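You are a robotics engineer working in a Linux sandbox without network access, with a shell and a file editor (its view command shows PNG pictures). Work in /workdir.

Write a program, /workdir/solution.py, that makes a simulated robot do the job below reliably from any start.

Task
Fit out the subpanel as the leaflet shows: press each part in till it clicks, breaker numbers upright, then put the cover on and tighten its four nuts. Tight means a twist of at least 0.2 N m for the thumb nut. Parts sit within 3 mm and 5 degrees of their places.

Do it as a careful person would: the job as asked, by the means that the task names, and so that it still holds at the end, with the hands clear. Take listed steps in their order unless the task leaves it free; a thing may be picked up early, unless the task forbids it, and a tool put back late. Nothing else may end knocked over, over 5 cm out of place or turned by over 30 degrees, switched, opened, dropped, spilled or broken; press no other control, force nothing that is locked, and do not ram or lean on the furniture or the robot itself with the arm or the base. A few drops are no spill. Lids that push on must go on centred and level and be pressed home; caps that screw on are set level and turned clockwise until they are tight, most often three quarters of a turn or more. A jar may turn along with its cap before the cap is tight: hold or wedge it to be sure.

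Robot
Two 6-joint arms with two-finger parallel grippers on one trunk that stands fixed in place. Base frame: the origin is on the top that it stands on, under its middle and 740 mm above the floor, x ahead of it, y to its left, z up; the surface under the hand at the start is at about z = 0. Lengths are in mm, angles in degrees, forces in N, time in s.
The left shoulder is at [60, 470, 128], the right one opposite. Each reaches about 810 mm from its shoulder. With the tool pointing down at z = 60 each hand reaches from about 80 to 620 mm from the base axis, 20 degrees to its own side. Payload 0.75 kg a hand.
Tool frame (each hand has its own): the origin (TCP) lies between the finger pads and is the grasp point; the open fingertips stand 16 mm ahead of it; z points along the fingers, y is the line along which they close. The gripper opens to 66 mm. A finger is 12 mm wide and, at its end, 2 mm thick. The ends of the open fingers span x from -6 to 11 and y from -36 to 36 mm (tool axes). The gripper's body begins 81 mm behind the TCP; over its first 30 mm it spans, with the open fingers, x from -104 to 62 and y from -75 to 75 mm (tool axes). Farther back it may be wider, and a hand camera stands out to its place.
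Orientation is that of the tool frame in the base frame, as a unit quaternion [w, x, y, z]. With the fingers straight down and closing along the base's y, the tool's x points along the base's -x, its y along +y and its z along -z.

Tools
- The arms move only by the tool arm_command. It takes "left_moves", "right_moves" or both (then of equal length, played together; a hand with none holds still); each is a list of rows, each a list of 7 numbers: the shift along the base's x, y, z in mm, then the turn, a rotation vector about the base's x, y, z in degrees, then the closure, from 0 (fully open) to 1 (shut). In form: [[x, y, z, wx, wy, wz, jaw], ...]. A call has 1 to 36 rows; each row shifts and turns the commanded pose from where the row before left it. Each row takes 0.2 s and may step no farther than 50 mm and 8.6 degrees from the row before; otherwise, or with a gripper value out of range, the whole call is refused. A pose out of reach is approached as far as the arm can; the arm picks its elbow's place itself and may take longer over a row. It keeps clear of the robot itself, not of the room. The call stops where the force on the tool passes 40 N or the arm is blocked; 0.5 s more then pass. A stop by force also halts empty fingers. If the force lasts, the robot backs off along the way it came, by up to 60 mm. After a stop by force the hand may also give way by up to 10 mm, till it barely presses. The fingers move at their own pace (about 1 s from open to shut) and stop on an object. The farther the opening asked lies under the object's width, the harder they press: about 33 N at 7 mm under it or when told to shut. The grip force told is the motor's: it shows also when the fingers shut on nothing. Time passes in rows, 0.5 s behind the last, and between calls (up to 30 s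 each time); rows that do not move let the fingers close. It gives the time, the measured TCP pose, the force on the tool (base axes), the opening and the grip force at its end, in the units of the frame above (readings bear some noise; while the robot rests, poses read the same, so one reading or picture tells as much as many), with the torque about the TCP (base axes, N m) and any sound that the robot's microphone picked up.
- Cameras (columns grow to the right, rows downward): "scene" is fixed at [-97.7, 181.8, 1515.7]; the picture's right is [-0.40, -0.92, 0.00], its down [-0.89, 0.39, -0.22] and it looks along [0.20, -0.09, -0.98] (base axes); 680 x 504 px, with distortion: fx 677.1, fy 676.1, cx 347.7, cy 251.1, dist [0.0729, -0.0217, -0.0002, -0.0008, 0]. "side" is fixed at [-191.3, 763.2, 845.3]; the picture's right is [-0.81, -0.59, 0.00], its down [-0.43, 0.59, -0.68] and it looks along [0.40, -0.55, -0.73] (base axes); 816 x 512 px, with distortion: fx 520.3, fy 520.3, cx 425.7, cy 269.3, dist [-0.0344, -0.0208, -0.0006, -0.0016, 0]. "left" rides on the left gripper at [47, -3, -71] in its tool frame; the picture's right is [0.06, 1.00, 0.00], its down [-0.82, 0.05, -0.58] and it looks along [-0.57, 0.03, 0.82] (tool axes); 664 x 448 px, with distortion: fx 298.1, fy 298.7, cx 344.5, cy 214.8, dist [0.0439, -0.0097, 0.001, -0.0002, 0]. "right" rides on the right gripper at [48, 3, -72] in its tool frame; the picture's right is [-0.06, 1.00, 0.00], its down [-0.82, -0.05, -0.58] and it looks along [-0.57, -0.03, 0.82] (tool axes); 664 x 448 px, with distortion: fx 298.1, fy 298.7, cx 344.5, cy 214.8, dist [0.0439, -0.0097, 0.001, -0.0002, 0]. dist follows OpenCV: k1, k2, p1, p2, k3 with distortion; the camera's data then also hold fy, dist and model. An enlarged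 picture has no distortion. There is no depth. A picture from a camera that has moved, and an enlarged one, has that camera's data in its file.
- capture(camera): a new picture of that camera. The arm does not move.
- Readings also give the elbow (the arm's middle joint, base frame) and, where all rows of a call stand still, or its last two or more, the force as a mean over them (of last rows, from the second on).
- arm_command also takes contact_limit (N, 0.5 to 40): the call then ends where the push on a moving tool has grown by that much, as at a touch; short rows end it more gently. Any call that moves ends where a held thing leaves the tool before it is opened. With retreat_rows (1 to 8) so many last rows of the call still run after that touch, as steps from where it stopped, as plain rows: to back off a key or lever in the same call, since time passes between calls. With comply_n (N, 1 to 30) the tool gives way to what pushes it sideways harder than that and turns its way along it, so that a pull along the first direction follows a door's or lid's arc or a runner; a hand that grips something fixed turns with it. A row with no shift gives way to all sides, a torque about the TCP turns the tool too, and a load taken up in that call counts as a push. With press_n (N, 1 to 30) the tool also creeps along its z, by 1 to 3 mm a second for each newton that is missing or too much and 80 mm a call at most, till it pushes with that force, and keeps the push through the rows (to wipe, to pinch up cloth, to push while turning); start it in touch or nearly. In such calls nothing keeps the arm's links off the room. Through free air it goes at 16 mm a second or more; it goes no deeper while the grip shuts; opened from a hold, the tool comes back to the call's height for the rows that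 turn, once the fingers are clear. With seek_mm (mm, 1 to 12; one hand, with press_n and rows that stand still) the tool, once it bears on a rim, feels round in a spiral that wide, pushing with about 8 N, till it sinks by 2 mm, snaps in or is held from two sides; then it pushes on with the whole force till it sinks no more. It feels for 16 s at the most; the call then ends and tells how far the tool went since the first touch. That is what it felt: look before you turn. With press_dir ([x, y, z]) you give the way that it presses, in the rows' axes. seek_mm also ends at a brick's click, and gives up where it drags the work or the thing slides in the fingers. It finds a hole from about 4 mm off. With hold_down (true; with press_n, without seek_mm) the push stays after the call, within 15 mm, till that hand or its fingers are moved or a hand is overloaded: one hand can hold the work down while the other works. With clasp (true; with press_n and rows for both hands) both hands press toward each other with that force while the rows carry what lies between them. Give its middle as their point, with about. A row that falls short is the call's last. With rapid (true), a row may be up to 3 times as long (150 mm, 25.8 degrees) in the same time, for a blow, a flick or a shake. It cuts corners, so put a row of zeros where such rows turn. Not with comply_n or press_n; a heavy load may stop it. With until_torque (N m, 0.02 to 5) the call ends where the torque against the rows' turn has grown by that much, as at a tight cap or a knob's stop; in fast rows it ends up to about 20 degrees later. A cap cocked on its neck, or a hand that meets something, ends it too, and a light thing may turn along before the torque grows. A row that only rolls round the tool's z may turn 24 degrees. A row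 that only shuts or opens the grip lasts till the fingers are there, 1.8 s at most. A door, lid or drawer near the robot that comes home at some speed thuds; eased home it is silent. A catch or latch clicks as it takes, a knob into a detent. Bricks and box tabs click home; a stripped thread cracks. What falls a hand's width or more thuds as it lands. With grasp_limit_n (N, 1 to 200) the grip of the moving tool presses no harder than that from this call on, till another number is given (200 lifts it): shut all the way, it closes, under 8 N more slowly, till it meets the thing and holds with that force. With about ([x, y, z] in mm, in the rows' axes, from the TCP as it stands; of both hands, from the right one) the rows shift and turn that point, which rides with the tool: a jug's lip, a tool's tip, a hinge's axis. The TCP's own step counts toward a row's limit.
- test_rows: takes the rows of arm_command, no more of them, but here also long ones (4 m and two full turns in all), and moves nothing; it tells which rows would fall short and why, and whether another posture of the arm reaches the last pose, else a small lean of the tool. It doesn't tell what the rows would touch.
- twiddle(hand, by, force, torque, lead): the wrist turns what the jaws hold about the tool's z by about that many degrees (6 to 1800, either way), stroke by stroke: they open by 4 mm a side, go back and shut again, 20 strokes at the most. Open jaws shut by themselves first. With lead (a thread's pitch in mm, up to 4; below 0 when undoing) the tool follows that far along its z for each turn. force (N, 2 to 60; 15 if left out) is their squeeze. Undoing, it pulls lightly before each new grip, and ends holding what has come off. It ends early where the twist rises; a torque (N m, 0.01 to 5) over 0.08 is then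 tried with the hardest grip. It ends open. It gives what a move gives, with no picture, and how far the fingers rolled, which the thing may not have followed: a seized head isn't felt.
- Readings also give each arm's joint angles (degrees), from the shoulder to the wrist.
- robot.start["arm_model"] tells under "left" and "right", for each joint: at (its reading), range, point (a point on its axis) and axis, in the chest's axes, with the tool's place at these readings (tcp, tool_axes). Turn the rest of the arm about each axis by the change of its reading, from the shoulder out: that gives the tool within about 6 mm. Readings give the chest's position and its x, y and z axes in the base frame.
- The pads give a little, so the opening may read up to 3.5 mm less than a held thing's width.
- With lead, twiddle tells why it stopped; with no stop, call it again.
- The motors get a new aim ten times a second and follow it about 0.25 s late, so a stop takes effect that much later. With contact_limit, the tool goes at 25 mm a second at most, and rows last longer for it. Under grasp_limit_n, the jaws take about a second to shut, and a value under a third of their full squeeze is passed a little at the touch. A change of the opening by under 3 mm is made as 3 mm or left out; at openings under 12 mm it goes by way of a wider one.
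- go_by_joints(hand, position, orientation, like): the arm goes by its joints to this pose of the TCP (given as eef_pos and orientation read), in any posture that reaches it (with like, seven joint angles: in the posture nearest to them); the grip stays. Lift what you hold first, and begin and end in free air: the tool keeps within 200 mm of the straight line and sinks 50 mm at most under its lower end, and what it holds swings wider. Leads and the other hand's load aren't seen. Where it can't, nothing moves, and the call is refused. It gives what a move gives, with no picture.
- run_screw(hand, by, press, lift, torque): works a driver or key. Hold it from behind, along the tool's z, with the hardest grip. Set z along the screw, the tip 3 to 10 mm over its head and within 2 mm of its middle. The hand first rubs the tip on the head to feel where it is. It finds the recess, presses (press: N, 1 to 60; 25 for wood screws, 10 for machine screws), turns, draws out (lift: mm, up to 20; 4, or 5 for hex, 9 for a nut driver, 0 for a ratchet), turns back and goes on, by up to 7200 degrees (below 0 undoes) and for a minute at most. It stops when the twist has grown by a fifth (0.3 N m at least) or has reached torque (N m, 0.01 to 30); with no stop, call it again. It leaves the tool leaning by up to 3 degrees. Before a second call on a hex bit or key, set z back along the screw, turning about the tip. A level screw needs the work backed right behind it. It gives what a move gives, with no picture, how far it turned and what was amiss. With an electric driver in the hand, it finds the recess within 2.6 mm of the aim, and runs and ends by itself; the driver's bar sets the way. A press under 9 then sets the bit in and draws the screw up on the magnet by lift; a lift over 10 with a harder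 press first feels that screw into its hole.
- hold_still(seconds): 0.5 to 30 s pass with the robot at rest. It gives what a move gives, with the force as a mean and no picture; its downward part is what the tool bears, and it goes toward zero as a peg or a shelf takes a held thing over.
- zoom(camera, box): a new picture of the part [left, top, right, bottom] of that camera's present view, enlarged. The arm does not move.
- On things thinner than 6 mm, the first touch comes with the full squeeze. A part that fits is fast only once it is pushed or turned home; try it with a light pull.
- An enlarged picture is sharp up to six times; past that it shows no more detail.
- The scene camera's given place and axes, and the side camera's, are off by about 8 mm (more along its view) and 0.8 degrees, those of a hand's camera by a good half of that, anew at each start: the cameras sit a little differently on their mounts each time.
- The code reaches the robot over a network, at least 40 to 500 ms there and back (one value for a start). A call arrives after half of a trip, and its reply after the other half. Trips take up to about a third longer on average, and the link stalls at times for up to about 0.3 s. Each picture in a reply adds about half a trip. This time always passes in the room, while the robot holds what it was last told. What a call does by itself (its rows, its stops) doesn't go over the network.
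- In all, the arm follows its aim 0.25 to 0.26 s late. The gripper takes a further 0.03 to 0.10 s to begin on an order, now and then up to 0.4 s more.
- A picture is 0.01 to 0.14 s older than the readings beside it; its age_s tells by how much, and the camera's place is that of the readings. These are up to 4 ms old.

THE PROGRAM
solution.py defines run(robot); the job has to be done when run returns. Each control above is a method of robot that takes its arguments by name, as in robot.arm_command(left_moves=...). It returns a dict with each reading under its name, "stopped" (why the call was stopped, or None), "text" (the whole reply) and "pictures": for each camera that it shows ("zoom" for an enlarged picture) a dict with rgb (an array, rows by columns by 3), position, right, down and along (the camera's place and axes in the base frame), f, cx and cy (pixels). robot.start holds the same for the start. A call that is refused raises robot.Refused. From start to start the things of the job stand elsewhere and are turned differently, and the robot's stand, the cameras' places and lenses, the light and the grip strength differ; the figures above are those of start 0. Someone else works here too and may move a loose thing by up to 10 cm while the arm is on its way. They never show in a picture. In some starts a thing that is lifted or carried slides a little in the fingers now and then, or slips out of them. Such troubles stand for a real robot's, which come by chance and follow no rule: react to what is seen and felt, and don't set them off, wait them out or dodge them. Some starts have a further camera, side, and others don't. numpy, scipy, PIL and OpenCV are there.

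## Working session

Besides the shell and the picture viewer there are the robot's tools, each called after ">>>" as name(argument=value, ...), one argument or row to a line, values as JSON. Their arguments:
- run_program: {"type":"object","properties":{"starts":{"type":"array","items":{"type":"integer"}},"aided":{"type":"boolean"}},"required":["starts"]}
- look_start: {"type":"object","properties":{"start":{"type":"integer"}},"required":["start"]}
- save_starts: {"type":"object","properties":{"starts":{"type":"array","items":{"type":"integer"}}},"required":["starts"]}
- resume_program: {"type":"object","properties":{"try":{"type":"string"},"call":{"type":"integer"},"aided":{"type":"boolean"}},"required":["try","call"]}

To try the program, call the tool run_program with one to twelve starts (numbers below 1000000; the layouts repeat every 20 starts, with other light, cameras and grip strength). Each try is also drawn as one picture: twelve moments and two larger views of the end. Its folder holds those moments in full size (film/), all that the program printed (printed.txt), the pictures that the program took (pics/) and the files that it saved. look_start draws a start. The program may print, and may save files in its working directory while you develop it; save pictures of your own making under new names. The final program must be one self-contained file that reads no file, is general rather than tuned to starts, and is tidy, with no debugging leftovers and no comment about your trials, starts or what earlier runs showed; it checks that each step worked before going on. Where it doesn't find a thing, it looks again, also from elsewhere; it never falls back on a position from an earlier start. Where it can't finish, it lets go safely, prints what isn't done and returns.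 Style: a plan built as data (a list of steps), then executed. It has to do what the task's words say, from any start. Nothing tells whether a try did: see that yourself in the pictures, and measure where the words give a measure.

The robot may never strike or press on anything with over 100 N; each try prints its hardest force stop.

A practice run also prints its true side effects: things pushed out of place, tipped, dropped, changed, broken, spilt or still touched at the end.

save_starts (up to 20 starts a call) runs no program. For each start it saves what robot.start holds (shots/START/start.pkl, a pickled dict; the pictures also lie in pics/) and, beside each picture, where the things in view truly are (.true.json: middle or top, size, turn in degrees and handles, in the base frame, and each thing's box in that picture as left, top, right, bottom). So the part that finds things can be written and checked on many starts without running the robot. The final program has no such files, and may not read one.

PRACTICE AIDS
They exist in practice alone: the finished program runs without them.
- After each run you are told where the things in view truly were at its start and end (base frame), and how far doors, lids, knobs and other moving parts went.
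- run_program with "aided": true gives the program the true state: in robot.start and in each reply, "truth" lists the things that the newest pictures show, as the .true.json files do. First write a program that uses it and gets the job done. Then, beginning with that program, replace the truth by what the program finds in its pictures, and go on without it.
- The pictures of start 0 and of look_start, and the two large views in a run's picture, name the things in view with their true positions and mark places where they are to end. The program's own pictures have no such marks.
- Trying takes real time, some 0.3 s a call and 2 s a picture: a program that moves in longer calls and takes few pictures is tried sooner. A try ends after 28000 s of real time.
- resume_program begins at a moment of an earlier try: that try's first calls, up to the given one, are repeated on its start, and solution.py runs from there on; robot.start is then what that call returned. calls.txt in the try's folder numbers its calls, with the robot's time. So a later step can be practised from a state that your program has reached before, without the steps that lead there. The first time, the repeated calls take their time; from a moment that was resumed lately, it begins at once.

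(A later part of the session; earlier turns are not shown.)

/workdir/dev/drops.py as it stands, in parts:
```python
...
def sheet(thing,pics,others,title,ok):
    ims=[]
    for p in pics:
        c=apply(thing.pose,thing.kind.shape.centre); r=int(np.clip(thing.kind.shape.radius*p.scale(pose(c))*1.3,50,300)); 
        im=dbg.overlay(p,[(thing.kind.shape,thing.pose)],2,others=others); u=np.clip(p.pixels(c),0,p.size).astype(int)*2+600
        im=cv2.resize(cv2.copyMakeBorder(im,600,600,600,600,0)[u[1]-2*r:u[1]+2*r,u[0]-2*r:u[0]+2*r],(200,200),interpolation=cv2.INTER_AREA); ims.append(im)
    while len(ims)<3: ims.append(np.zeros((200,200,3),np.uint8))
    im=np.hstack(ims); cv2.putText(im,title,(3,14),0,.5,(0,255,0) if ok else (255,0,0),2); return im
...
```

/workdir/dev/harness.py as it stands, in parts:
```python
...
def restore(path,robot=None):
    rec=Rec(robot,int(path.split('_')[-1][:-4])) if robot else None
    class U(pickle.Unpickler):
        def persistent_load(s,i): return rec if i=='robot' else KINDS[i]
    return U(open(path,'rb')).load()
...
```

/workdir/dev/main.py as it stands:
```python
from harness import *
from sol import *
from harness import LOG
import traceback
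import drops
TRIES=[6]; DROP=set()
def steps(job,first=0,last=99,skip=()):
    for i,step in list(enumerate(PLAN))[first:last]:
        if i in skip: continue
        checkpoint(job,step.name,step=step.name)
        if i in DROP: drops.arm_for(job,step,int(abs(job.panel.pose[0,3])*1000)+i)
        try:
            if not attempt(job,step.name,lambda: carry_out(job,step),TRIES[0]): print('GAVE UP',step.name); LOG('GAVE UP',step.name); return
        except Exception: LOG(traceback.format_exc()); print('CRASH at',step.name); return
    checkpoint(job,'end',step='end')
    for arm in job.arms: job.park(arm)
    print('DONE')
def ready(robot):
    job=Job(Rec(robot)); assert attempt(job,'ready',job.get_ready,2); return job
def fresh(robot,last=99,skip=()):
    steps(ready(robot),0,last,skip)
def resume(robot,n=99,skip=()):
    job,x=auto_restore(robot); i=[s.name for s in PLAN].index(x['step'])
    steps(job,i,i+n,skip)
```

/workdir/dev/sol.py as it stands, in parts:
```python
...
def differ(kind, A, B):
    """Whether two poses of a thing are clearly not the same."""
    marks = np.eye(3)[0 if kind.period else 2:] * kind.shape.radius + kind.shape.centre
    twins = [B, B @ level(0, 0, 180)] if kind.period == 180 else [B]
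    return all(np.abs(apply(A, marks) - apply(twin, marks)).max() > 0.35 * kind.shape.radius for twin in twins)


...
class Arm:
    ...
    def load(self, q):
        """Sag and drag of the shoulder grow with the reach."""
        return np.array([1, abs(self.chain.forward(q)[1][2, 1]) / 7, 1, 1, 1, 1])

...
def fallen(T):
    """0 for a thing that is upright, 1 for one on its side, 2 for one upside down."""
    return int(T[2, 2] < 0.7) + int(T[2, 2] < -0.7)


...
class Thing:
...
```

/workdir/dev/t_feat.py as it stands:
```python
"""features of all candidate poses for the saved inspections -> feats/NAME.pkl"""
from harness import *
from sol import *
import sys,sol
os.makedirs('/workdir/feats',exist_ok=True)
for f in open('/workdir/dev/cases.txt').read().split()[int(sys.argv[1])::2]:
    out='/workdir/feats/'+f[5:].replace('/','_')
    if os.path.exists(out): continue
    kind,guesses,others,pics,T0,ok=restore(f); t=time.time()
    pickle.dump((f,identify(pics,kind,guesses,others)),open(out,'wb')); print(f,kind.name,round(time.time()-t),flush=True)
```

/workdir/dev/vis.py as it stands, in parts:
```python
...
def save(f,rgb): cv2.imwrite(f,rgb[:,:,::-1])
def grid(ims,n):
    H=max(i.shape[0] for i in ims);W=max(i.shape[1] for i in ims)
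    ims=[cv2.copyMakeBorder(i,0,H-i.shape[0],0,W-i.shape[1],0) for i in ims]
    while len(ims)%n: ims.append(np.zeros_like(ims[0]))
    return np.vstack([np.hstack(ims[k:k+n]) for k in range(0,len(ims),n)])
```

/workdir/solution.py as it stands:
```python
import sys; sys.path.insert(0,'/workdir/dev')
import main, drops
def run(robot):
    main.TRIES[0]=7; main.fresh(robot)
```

```bash
cd /workdir && (python dev/t_feat.py 0 > /tmp/o0 2>&1 & python dev/t_feat.py 1 > /tmp/o1 2>&1; wait); cat > dev/t_rank.py <<'E'
from harness import *
from sol import *
import sys,glob,drops,vis
def merit(t,top):
    T,flat,score,hue,support,stray,fall,topple=t
    return score*hue**.5+0.6*support/top-0.5*stray+0.06*flat-0.03*np.clip(fall-2,0,8)-0.08*np.clip(topple-0.5,0,2)
ims=[]
for g in sorted(glob.glob('/workdir/feats/'+sys.argv[1])):
    f,trials=pickle.load(open(g,'rb')); kind,guesses,others,pics,T0,ok=restore(f)
    top=max(max(t[4] for t in trials),.02); trials.sort(key=lambda t:-merit(t,top)); a=trials[0]
    b=next(t for t in trials if differ(kind,t[0],a[0]))
    d=lambda t:f'{merit(t,top):.2f} f{fallen(t[0])} {t[0][2,2]:+.2f} F{t[1]} e{t[2]:.2f} h{t[3]:.2f} s{t[4]/top:.2f} x{t[5]:.2f} d{t[6]:.0f} t{t[7]:.1f}'
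    name=f[5:8]+f.split('start')[1][:-4].replace('/insp','')
    print(name,kind.name[:7],f'{top:.2f}','NEW' if differ(kind,a[0],T0) else '   ',d(a),'|',d(b))
    ims.append(drops.sheet(Thing(kind,a[0]),pics,others,f'{name} f{fallen(a[0])}',True))
for k in range(0,len(ims),27): vis.save(f'/tmp/r{k//27}.png',vis.grid([cv2.resize(i,None,fx=.8,fy=.8,interpolation=cv2.INTER_AREA) for i in ims[k:k+27]],3))
E
python dev/t_rank.py '*'
```

```text
02710_100 bushing 0.02     0.99 f1 +0.46 F0 e0.63 h0.93 s0.63 x0.00 d0 t0.0 | 0.66 f1 +0.06 F0 e0.46 h0.93 s0.57 x0.26 d0 t0.1
02710_188 bushing 0.02 NEW 0.08 f1 -0.00 F1 e0.21 h0.80 s-0.29 x0.00 d0 t0.0 | -0.00 f1 +0.00 F1 e0.06 h0.80 s-0.20 x0.00 d0 t0.0
02710_741 bushing 0.02     0.53 f1 +0.30 F0 e0.38 h0.87 s0.30 x0.00 d0 t0.7 | 0.45 f1 -0.00 F1 e0.05 h0.85 s0.59 x0.02 d0 t0.0
02712_101 bushing 0.07     1.39 f0 +1.00 F1 e0.83 h0.92 s0.96 x0.10 d0 t0.0 | 0.92 f1 +0.50 F0 e0.41 h0.90 s0.90 x0.00 d0 t0.0
02712_151 bushing 0.10     1.50 f0 +1.00 F1 e0.94 h0.91 s1.00 x0.11 d0 t0.0 | 0.97 f1 +0.50 F0 e0.42 h0.85 s0.98 x0.00 d0 t0.0
02712_183 bushing 0.03     1.16 f1 +0.11 F0 e0.67 h0.96 s1.00 x0.19 d0 t0.2 | 0.82 f1 -0.12 F0 e0.45 h0.94 s0.66 x0.03 d0 t0.5
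02713_104 bushing 0.06     1.45 f0 +1.00 F1 e0.89 h0.89 s0.99 x0.10 d0 t0.0 | 0.89 f2 -1.00 F1 e0.51 h0.89 s0.73 x0.19 d0 t0.0
02713_170 bushing 0.08     1.45 f0 +1.00 F1 e0.88 h0.92 s0.99 x0.10 d0 t0.0 | 1.11 f1 +0.68 F0 e0.57 h0.87 s0.96 x0.00 d0 t0.4
02713_236 neutral 0.08     1.00 f0 +1.00 F1 e0.53 h0.84 s0.98 x0.26 d-0 t0.0 | 0.79 f2 -1.00 F0 e0.55 h0.96 s0.84 x0.50 d0 t0.0
02713_304 ground  0.02     0.19 f0 +1.00 F0 e0.67 h0.61 s-0.35 x0.24 d0 t0.0 | -3.01 f1 +0.33 F0 e0.23 h0.29 s-4.97 x0.00 d0 t2.8
02713_339 ground  0.02     0.71 f0 +1.00 F1 e0.62 h0.67 s0.47 x0.29 d-0 t0.0 | -1.85 f0 +0.78 F0 e0.34 h0.55 s-3.24 x0.00 d0 t3.7
02713_469 lug cov 0.22     1.33 f1 -0.00 F1 e0.84 h0.91 s0.95 x0.20 d0 t0.0 | 1.08 f1 -0.19 F0 e0.86 h0.89 s0.90 x0.33 d0 t1.8
02714_1106 bushing 0.02 NEW 0.43 f1 +0.35 F0 e0.48 h0.83 s0.05 x0.04 d2 t0.7 | 0.26 f1 +0.00 F1 e0.09 h0.82 s0.27 x0.07 d0 t0.0
02714_287 bushing 0.02 NEW 0.61 f1 +0.31 F0 e0.35 h0.91 s0.48 x0.00 d0 t0.6 | 0.48 f1 -0.00 F1 e0.06 h0.91 s0.60 x0.00 d0 t0.0
02714_407 bushing 0.02 NEW 0.99 f1 +0.13 F0 e0.63 h0.92 s0.70 x0.08 d0 t0.2 | 0.86 f1 +0.32 F0 e0.49 h0.94 s0.65 x0.00 d0 t0.7
02714_854 bushing 0.02 NEW 1.05 f1 +0.09 F0 e0.75 h0.87 s0.60 x0.02 d0 t0.3 | 0.79 f1 +0.34 F0 e0.49 h0.91 s0.56 x0.00 d0 t0.7
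02714_983 bushing 0.02 NEW 0.62 f1 +0.34 F0 e0.14 h0.94 s0.82 x0.00 d0 t0.6 | 0.60 f1 -0.00 F1 e0.00 h0.95 s0.89 x0.00 d0 t0.0
02931_199 ground  0.02     0.42 f0 +1.00 F1 e0.65 h0.72 s-0.19 x0.15 d-0 t0.0 | -3.15 f1 +0.39 F0 e0.38 h0.39 s-5.43 x0.20 d0 t0.8
02933_263 lug cov 0.41     1.16 f0 +1.00 F0 e0.76 h0.73 s0.85 x0.00 d1 t0.0 | 1.10 f1 +0.00 F1 e0.52 h0.73 s1.00 x0.00 d0 t0.0
02933_284 lug cov 0.16     1.13 f0 +1.00 F1 e0.65 h0.73 s0.86 x0.00 d0 t0.0 | 0.95 f1 +0.06 F0 e0.42 h0.73 s0.99 x0.00 d0 t0.4
02933_573 thumb n 0.07     1.04 f0 +1.00 F1 e0.56 h0.77 s0.82 x0.00 d0 t0.0 | 0.94 f1 +0.45 F0 e0.38 h0.87 s1.00 x0.00 d0 t0.7
02936_175 neutral 0.07 NEW 0.98 f0 +1.00 F1 e0.46 h0.89 s0.98 x0.21 d-0 t0.0 | 0.82 f2 -1.00 F0 e0.49 h0.97 s0.87 x0.37 d0 t0.0
02936_199 neutral 0.02     0.47 f1 -0.00 F1 e0.51 h0.93 s-0.14 x0.00 d0 t0.0 | 0.07 f1 -0.00 F1 e0.22 h0.90 s-0.22 x0.12 d-0 t0.0
02936_221 neutral 0.07     1.20 f0 +1.00 F1 e0.66 h0.92 s1.00 x0.18 d0 t0.0 | 0.91 f2 -1.00 F0 e0.66 h0.96 s0.81 x0.44 d0 t0.0
02937_117 bushing 0.05     1.41 f0 +1.00 F1 e0.88 h0.90 s0.98 x0.14 d0 t0.0 | 0.82 f2 -1.00 F0 e0.61 h0.87 s0.90 x0.32 d6 t0.0
02938_303 red bre 0.15     1.32 f0 +1.00 F1 e0.81 h0.89 s0.98 x0.19 d0 t0.0 | 1.07 f0 +1.00 F1 e0.66 h0.88 s0.90 x0.30 d-0 t0.0
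02938_657 thumb n 0.12     1.24 f1 -0.00 F1 e0.72 h0.91 s0.95 x0.16 d0 t0.0 | 0.82 f1 -0.00 F1 e0.40 h0.90 s0.86 x0.26 d0 t0.0
02938_701 thumb n 0.15     1.29 f0 +1.00 F1 e0.72 h0.82 s0.97 x0.00 d0 t0.0 | 0.99 f2 -1.00 F1 e0.47 h0.88 s1.00 x0.21 d0 t0.0
02939_179 neutral 0.09 NEW 1.11 f0 +1.00 F0 e0.64 h0.91 s0.97 x0.16 d1 t0.0 | 0.81 f2 -0.82 F0 e0.57 h0.93 s0.45 x0.00 d2 t0.5
02939_200 neutral 0.02     0.65 f1 +0.00 F1 e0.45 h0.92 s0.27 x0.00 d-0 t0.0 | 0.24 f1 +0.03 F0 e0.19 h0.85 s0.22 x0.13 d1 t0.1
02939_244 neutral 0.06     0.99 f0 +1.00 F1 e0.48 h0.78 s0.99 x0.17 d-0 t0.0 | 0.62 f2 -0.97 F0 e0.54 h0.95 s0.58 x0.49 d0 t0.4
03040_137 thumb n 0.20     1.36 f0 +1.00 F1 e0.75 h0.91 s0.97 x0.00 d0 t0.0 | 1.00 f2 -1.00 F1 e0.46 h0.93 s1.00 x0.21 d0 t0.0
03040_242 thumb n 0.19     1.13 f1 -0.00 F1 e0.61 h0.93 s0.99 x0.23 d0 t0.0 | 0.97 f1 +0.43 F0 e0.48 h0.90 s0.96 x0.12 d1 t0.6
03040_263 thumb n 0.16     1.23 f1 -0.00 F1 e0.75 h0.93 s0.94 x0.23 d0 t0.0 | 0.86 f1 +0.00 F1 e0.43 h0.93 s0.83 x0.23 d0 t0.0
03040_313 thumb n 0.15     1.33 f0 +1.00 F1 e0.73 h0.89 s0.99 x0.03 d0 t0.0 | 1.00 f2 -1.00 F1 e0.47 h0.94 s1.00 x0.22 d0 t0.0
03042_143 thumb n 0.12 NEW 1.03 f0 +0.88 F0 e0.50 h0.82 s0.99 x0.00 d0 t0.7 | 0.87 f2 -1.00 F1 e0.35 h0.82 s0.99 x0.21 d0 t0.0
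03042_163 thumb n 0.21     1.24 f0 +1.00 F1 e0.66 h0.91 s0.97 x0.05 d0 t0.0 | 0.97 f2 -1.00 F1 e0.46 h0.92 s1.00 x0.27 d0 t0.0
03042_286 thumb n 0.16     1.13 f2 -1.00 F1 e0.62 h0.91 s0.99 x0.21 d0 t0.0 | 0.89 f0 +1.00 F1 e0.58 h0.88 s0.92 x0.53 d0 t0.0
03043_140 thumb n 0.15     1.16 f0 +1.00 F1 e0.63 h0.87 s0.93 x0.09 d0 t0.0 | 0.92 f2 -1.00 F1 e0.41 h0.86 s1.00 x0.24 d0 t0.0
03043_266 thumb n 0.07     1.05 f0 +1.00 F1 e0.48 h0.80 s1.00 x0.08 d0 t0.0 | 0.86 f1 +0.35 F0 e0.41 h0.79 s0.93 x0.10 d0 t0.7
03043_350 red bre 0.15     1.24 f0 +1.00 F1 e0.68 h0.93 s1.00 x0.16 d0 t0.0 | 0.98 f0 +1.00 F1 e0.53 h0.93 s0.92 x0.30 d0 t0.0
03043_356 thumb n 0.16 NEW 0.97 f1 -0.52 F0 e0.39 h0.91 s0.99 x0.00 d0 t0.3 | 0.88 f1 +0.00 F1 e0.47 h0.93 s1.00 x0.30 d0 t1.7
03044_139 thumb n 0.13 NEW 1.24 f2 -1.00 F1 e0.76 h0.85 s0.98 x0.21 d0 t0.0 | 1.02 f0 +0.77 F0 e0.46 h0.87 s1.00 x0.00 d0 t0.5
03045_143 thumb n 0.11     1.15 f0 +1.00 F1 e0.65 h0.79 s0.93 x0.08 d0 t0.0 | 0.93 f2 -1.00 F1 e0.42 h0.82 s1.00 x0.23 d0 t0.0
03045_257 thumb n 0.13     1.14 f0 +1.00 F1 e0.59 h0.83 s0.95 x0.05 d0 t0.0 | 0.88 f2 -1.00 F1 e0.37 h0.84 s1.00 x0.23 d0 t0.0
03045_291 thumb n 0.40     1.14 f0 +1.00 F1 e0.67 h0.69 s0.91 x0.06 d0 t0.0 | 1.02 f1 +0.64 F0 e0.50 h0.73 s1.00 x0.00 d0 t0.1
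03045_313 thumb n 0.18     1.24 f0 +1.00 F1 e0.65 h0.90 s0.93 x0.00 d0 t0.0 | 0.99 f2 -1.00 F1 e0.46 h0.91 s1.00 x0.21 d0 t0.0
03047_139 thumb n 0.19     1.25 f0 +1.00 F1 e0.64 h0.89 s0.96 x0.00 d0 t0.0 | 0.96 f2 -1.00 F1 e0.43 h0.91 s1.00 x0.21 d0 t0.0
03047_262 thumb n 0.17     1.14 f2 -1.00 F1 e0.63 h0.90 s0.97 x0.19 d0 t0.0 | 0.93 f0 +1.00 F1 e0.61 h0.90 s0.91 x0.50 d0 t0.0
03150_123 bushing 0.05     1.40 f0 +1.00 F1 e0.86 h0.90 s0.96 x0.10 d0 t0.0 | 0.93 f1 +0.49 F0 e0.40 h0.88 s0.93 x0.00 d0 t0.1
03152_102 bushing 0.05     1.24 f0 +1.00 F0 e0.90 h0.91 s0.70 x0.08 d1 t0.0 | 0.97 f2 -0.70 F0 e0.43 h0.83 s1.00 x0.00 d0 t0.7
03152_315 double  0.16 NEW 1.41 f0 +1.00 F1 e0.82 h0.94 s1.00 x0.09 d0 t0.0 | 1.01 f0 +1.00 F1 e0.51 h0.93 s0.92 x0.17 d-0 t0.0
03152_402 double  0.17 NEW 1.41 f0 +1.00 F1 e0.83 h0.94 s1.00 x0.10 d0 t0.0 | 1.04 f0 +1.00 F1 e0.52 h0.93 s0.94 x0.17 d-0 t0.0
03153_293 lug cov 0.19     1.10 f0 +1.00 F1 e0.67 h0.72 s0.79 x0.00 d0 t0.0 | 0.93 f1 -0.00 F1 e0.36 h0.72 s0.95 x0.01 d0 t0.0
03153_326 lug cov 0.20 NEW 1.10 f0 +1.00 F1 e0.64 h0.73 s0.82 x0.00 d0 t0.0 | 0.92 f1 +0.00 F1 e0.36 h0.73 s0.92 x0.01 d0 t0.0
03153_347 lug cov 0.26     1.15 f1 +0.00 F1 e0.63 h0.88 s1.00 x0.19 d0 t0.0 | 1.14 f1 +0.00 F1 e0.59 h0.89 s1.00 x0.14 d0 t0.0
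03153_368 lug cov 0.21 NEW 0.81 f2 -1.00 F1 e0.55 h0.75 s0.86 x0.48 d-0 t0.0 | 0.79 f0 +1.00 F1 e0.68 h0.76 s0.78 x0.66 d0 t0.0
03155_178 neutral 0.08     1.17 f0 +1.00 F0 e0.63 h0.92 s1.00 x0.07 d2 t0.0 | 0.98 f2 -1.00 F0 e0.66 h0.96 s0.80 x0.30 d0 t0.0
03156_200 ground  0.02     1.23 f0 +1.00 F1 e0.80 h0.68 s1.00 x0.18 d0 t0.0 | -2.10 f1 +0.12 F0 e0.18 h0.24 s-3.33 x0.25 d0 t1.3
03158_187 neutral 0.30 NEW 1.27 f1 +0.00 F1 e0.69 h0.90 s0.96 x0.04 d0 t0.0 | 1.09 f2 -0.85 F0 e0.60 h0.87 s0.95 x0.00 d3 t0.0
03158_240 neutral 0.15     1.07 f1 -0.00 F1 e0.48 h0.95 s0.92 x0.01 d0 t0.0 | 0.99 f1 -0.66 F0 e0.45 h0.91 s1.00 x0.00 d0 t1.0
```

View /tmp/r0.png

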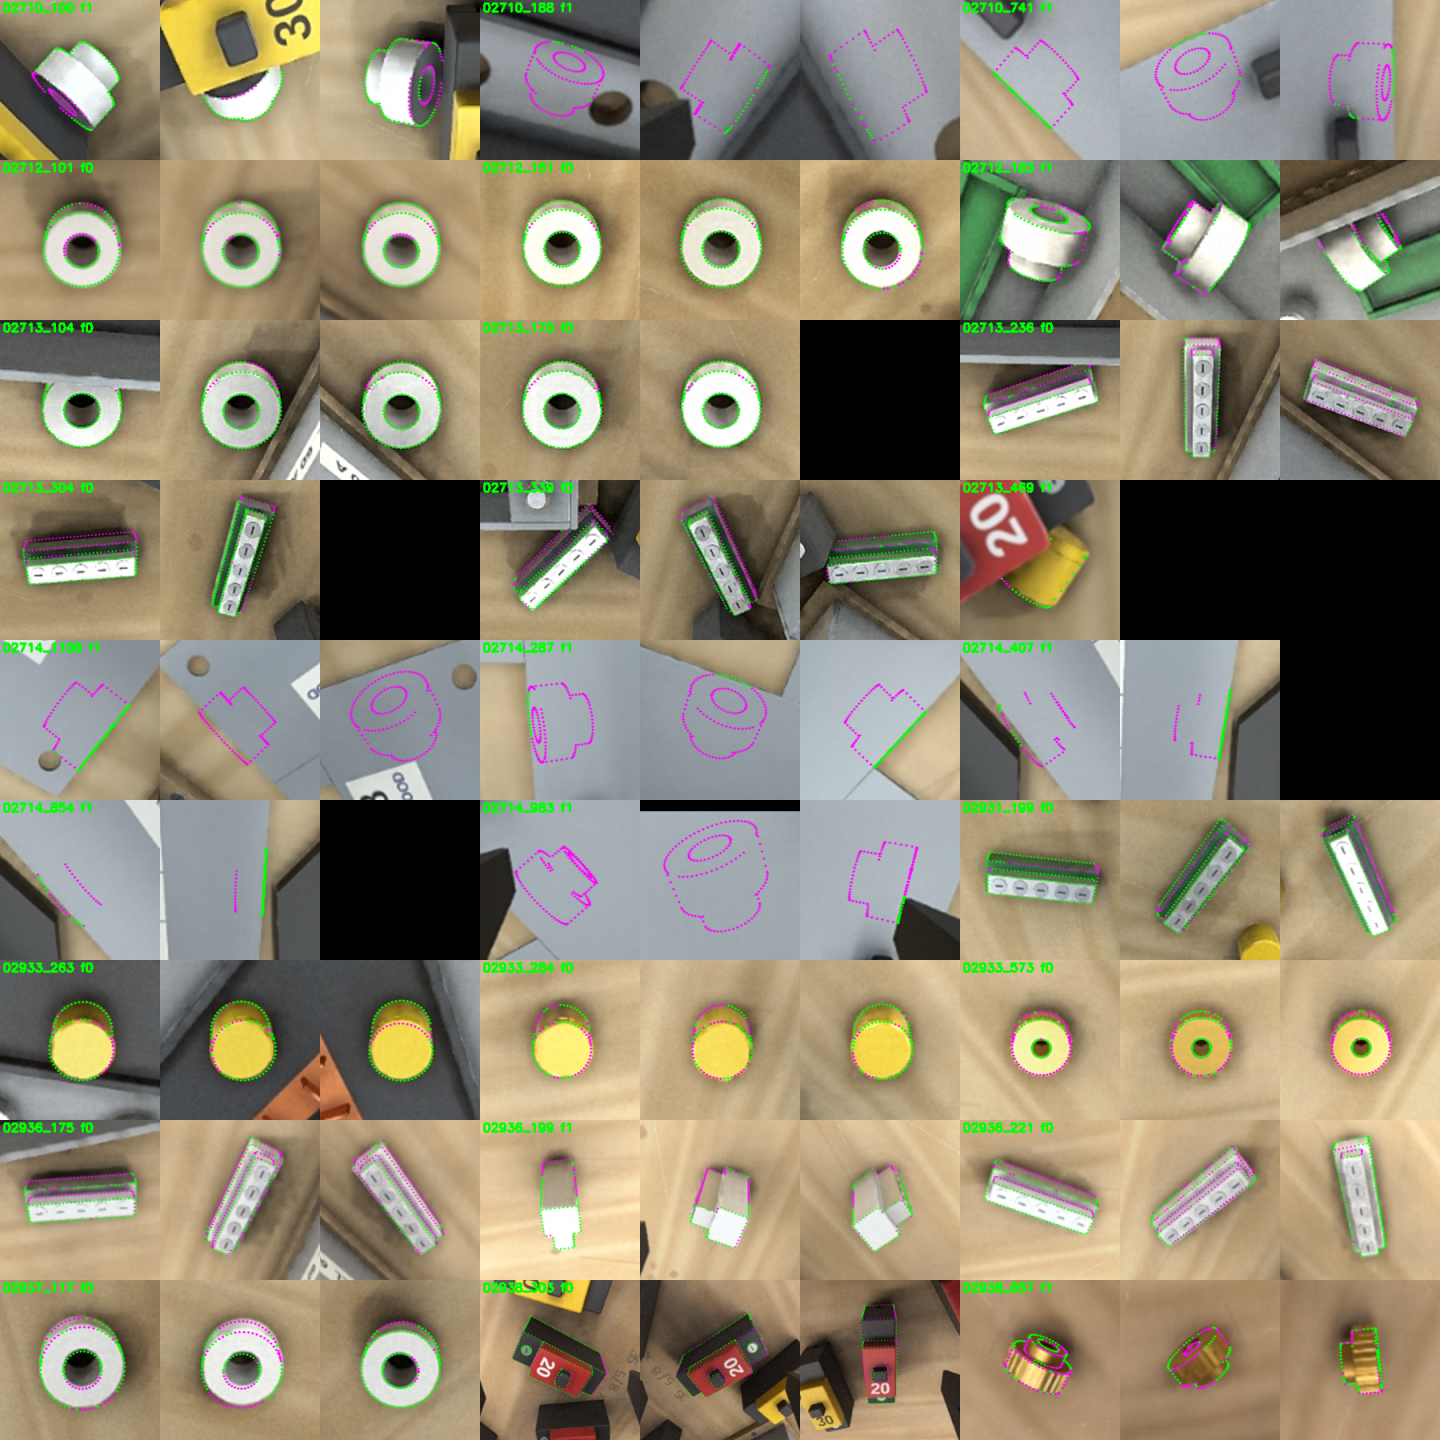

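```bash
cd /workdir; ls -l --time-style=full-iso runs/031_start5*/solution.py runs/031_start5*/log.txt | awk '{print $7,$9}' | cut -c1-8,19-
```

```text
18:15:01 runs/031_start50/log.txt
17:39:40 runs/031_start50/solution.py
18:14:47 runs/031_start51/log.txt
17:39:25 runs/031_start51/solution.py
18:05:29 runs/031_start52/log.txt
17:39:39 runs/031_start52/solution.py
18:20:36 runs/031_start53/log.txt
17:39:12 runs/031_start53/solution.py
18:12:01 runs/031_start54/log.txt
17:39:25 runs/031_start54/solution.py
18:14:51 runs/031_start55/log.txt
17:39:26 runs/031_start55/solution.py
18:17:43 runs/031_start56/log.txt
17:39:14 runs/031_start56/solution.py
18:13:23 runs/031_start57/log.txt
17:39:12 runs/031_start57/solution.py
17:59:30 runs/031_start58/log.txt
17:39:25 runs/031_start58/solution.py
18:15:39 runs/031_start59/log.txt
17:39:13 runs/031_start59/solution.py
```

```bash
cd /workdir; ls; ls src src_031 dev; wc -l src/*.py
```

```text
dev
feats
log.txt
pics
runs
shots
solution.py
src
src_025
src_029
src_031
start0
dev:
__pycache__
aims.py
base.py
cal2.py
cal_fing.py
cal_kin.py
cal_kin2.py
cal_panel.py
cal_parts.py
calls.py
cases.txt
crop.py
dbg.py
drift.py
drops.py
ed.py
geo.py
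harness.py
kin.py
kin13.pkl
kin19.pkl
kin21.pkl
lowstats.py
main.py
models.py
o.png
overviews.py
panel.pkl
pic.py
plot.py
showq.py
sol.py
sol_025.py
stub_drops.py
t_col.py
t_false.py
t_feat.py
t_find.py
t_ident.py
t_insp.py
t_lead.py
t_lead2.py
t_path.py
t_rank.py
t_right.py
t_route.py
t_stiff.py
t_stop.py
vis.py

src:
a0_head.py
a_geo.py
b_models.py
build.py
c_find.py
d_arm.py
e_ways.py
f_job.py
z_plan.py

src_031:
a0_head.py
a_geo.py
b_models.py
build.py
c_find.py
d_arm.py
e_ways.py
f_job.py
z_plan.py
    15 src/a0_head.py
   399 src/a_geo.py
   113 src/b_models.py
     5 src/build.py
   297 src/c_find.py
   365 src/d_arm.py
   203 src/e_ways.py
   606 src/f_job.py
    54 src/z_plan.py
  2057 total
```

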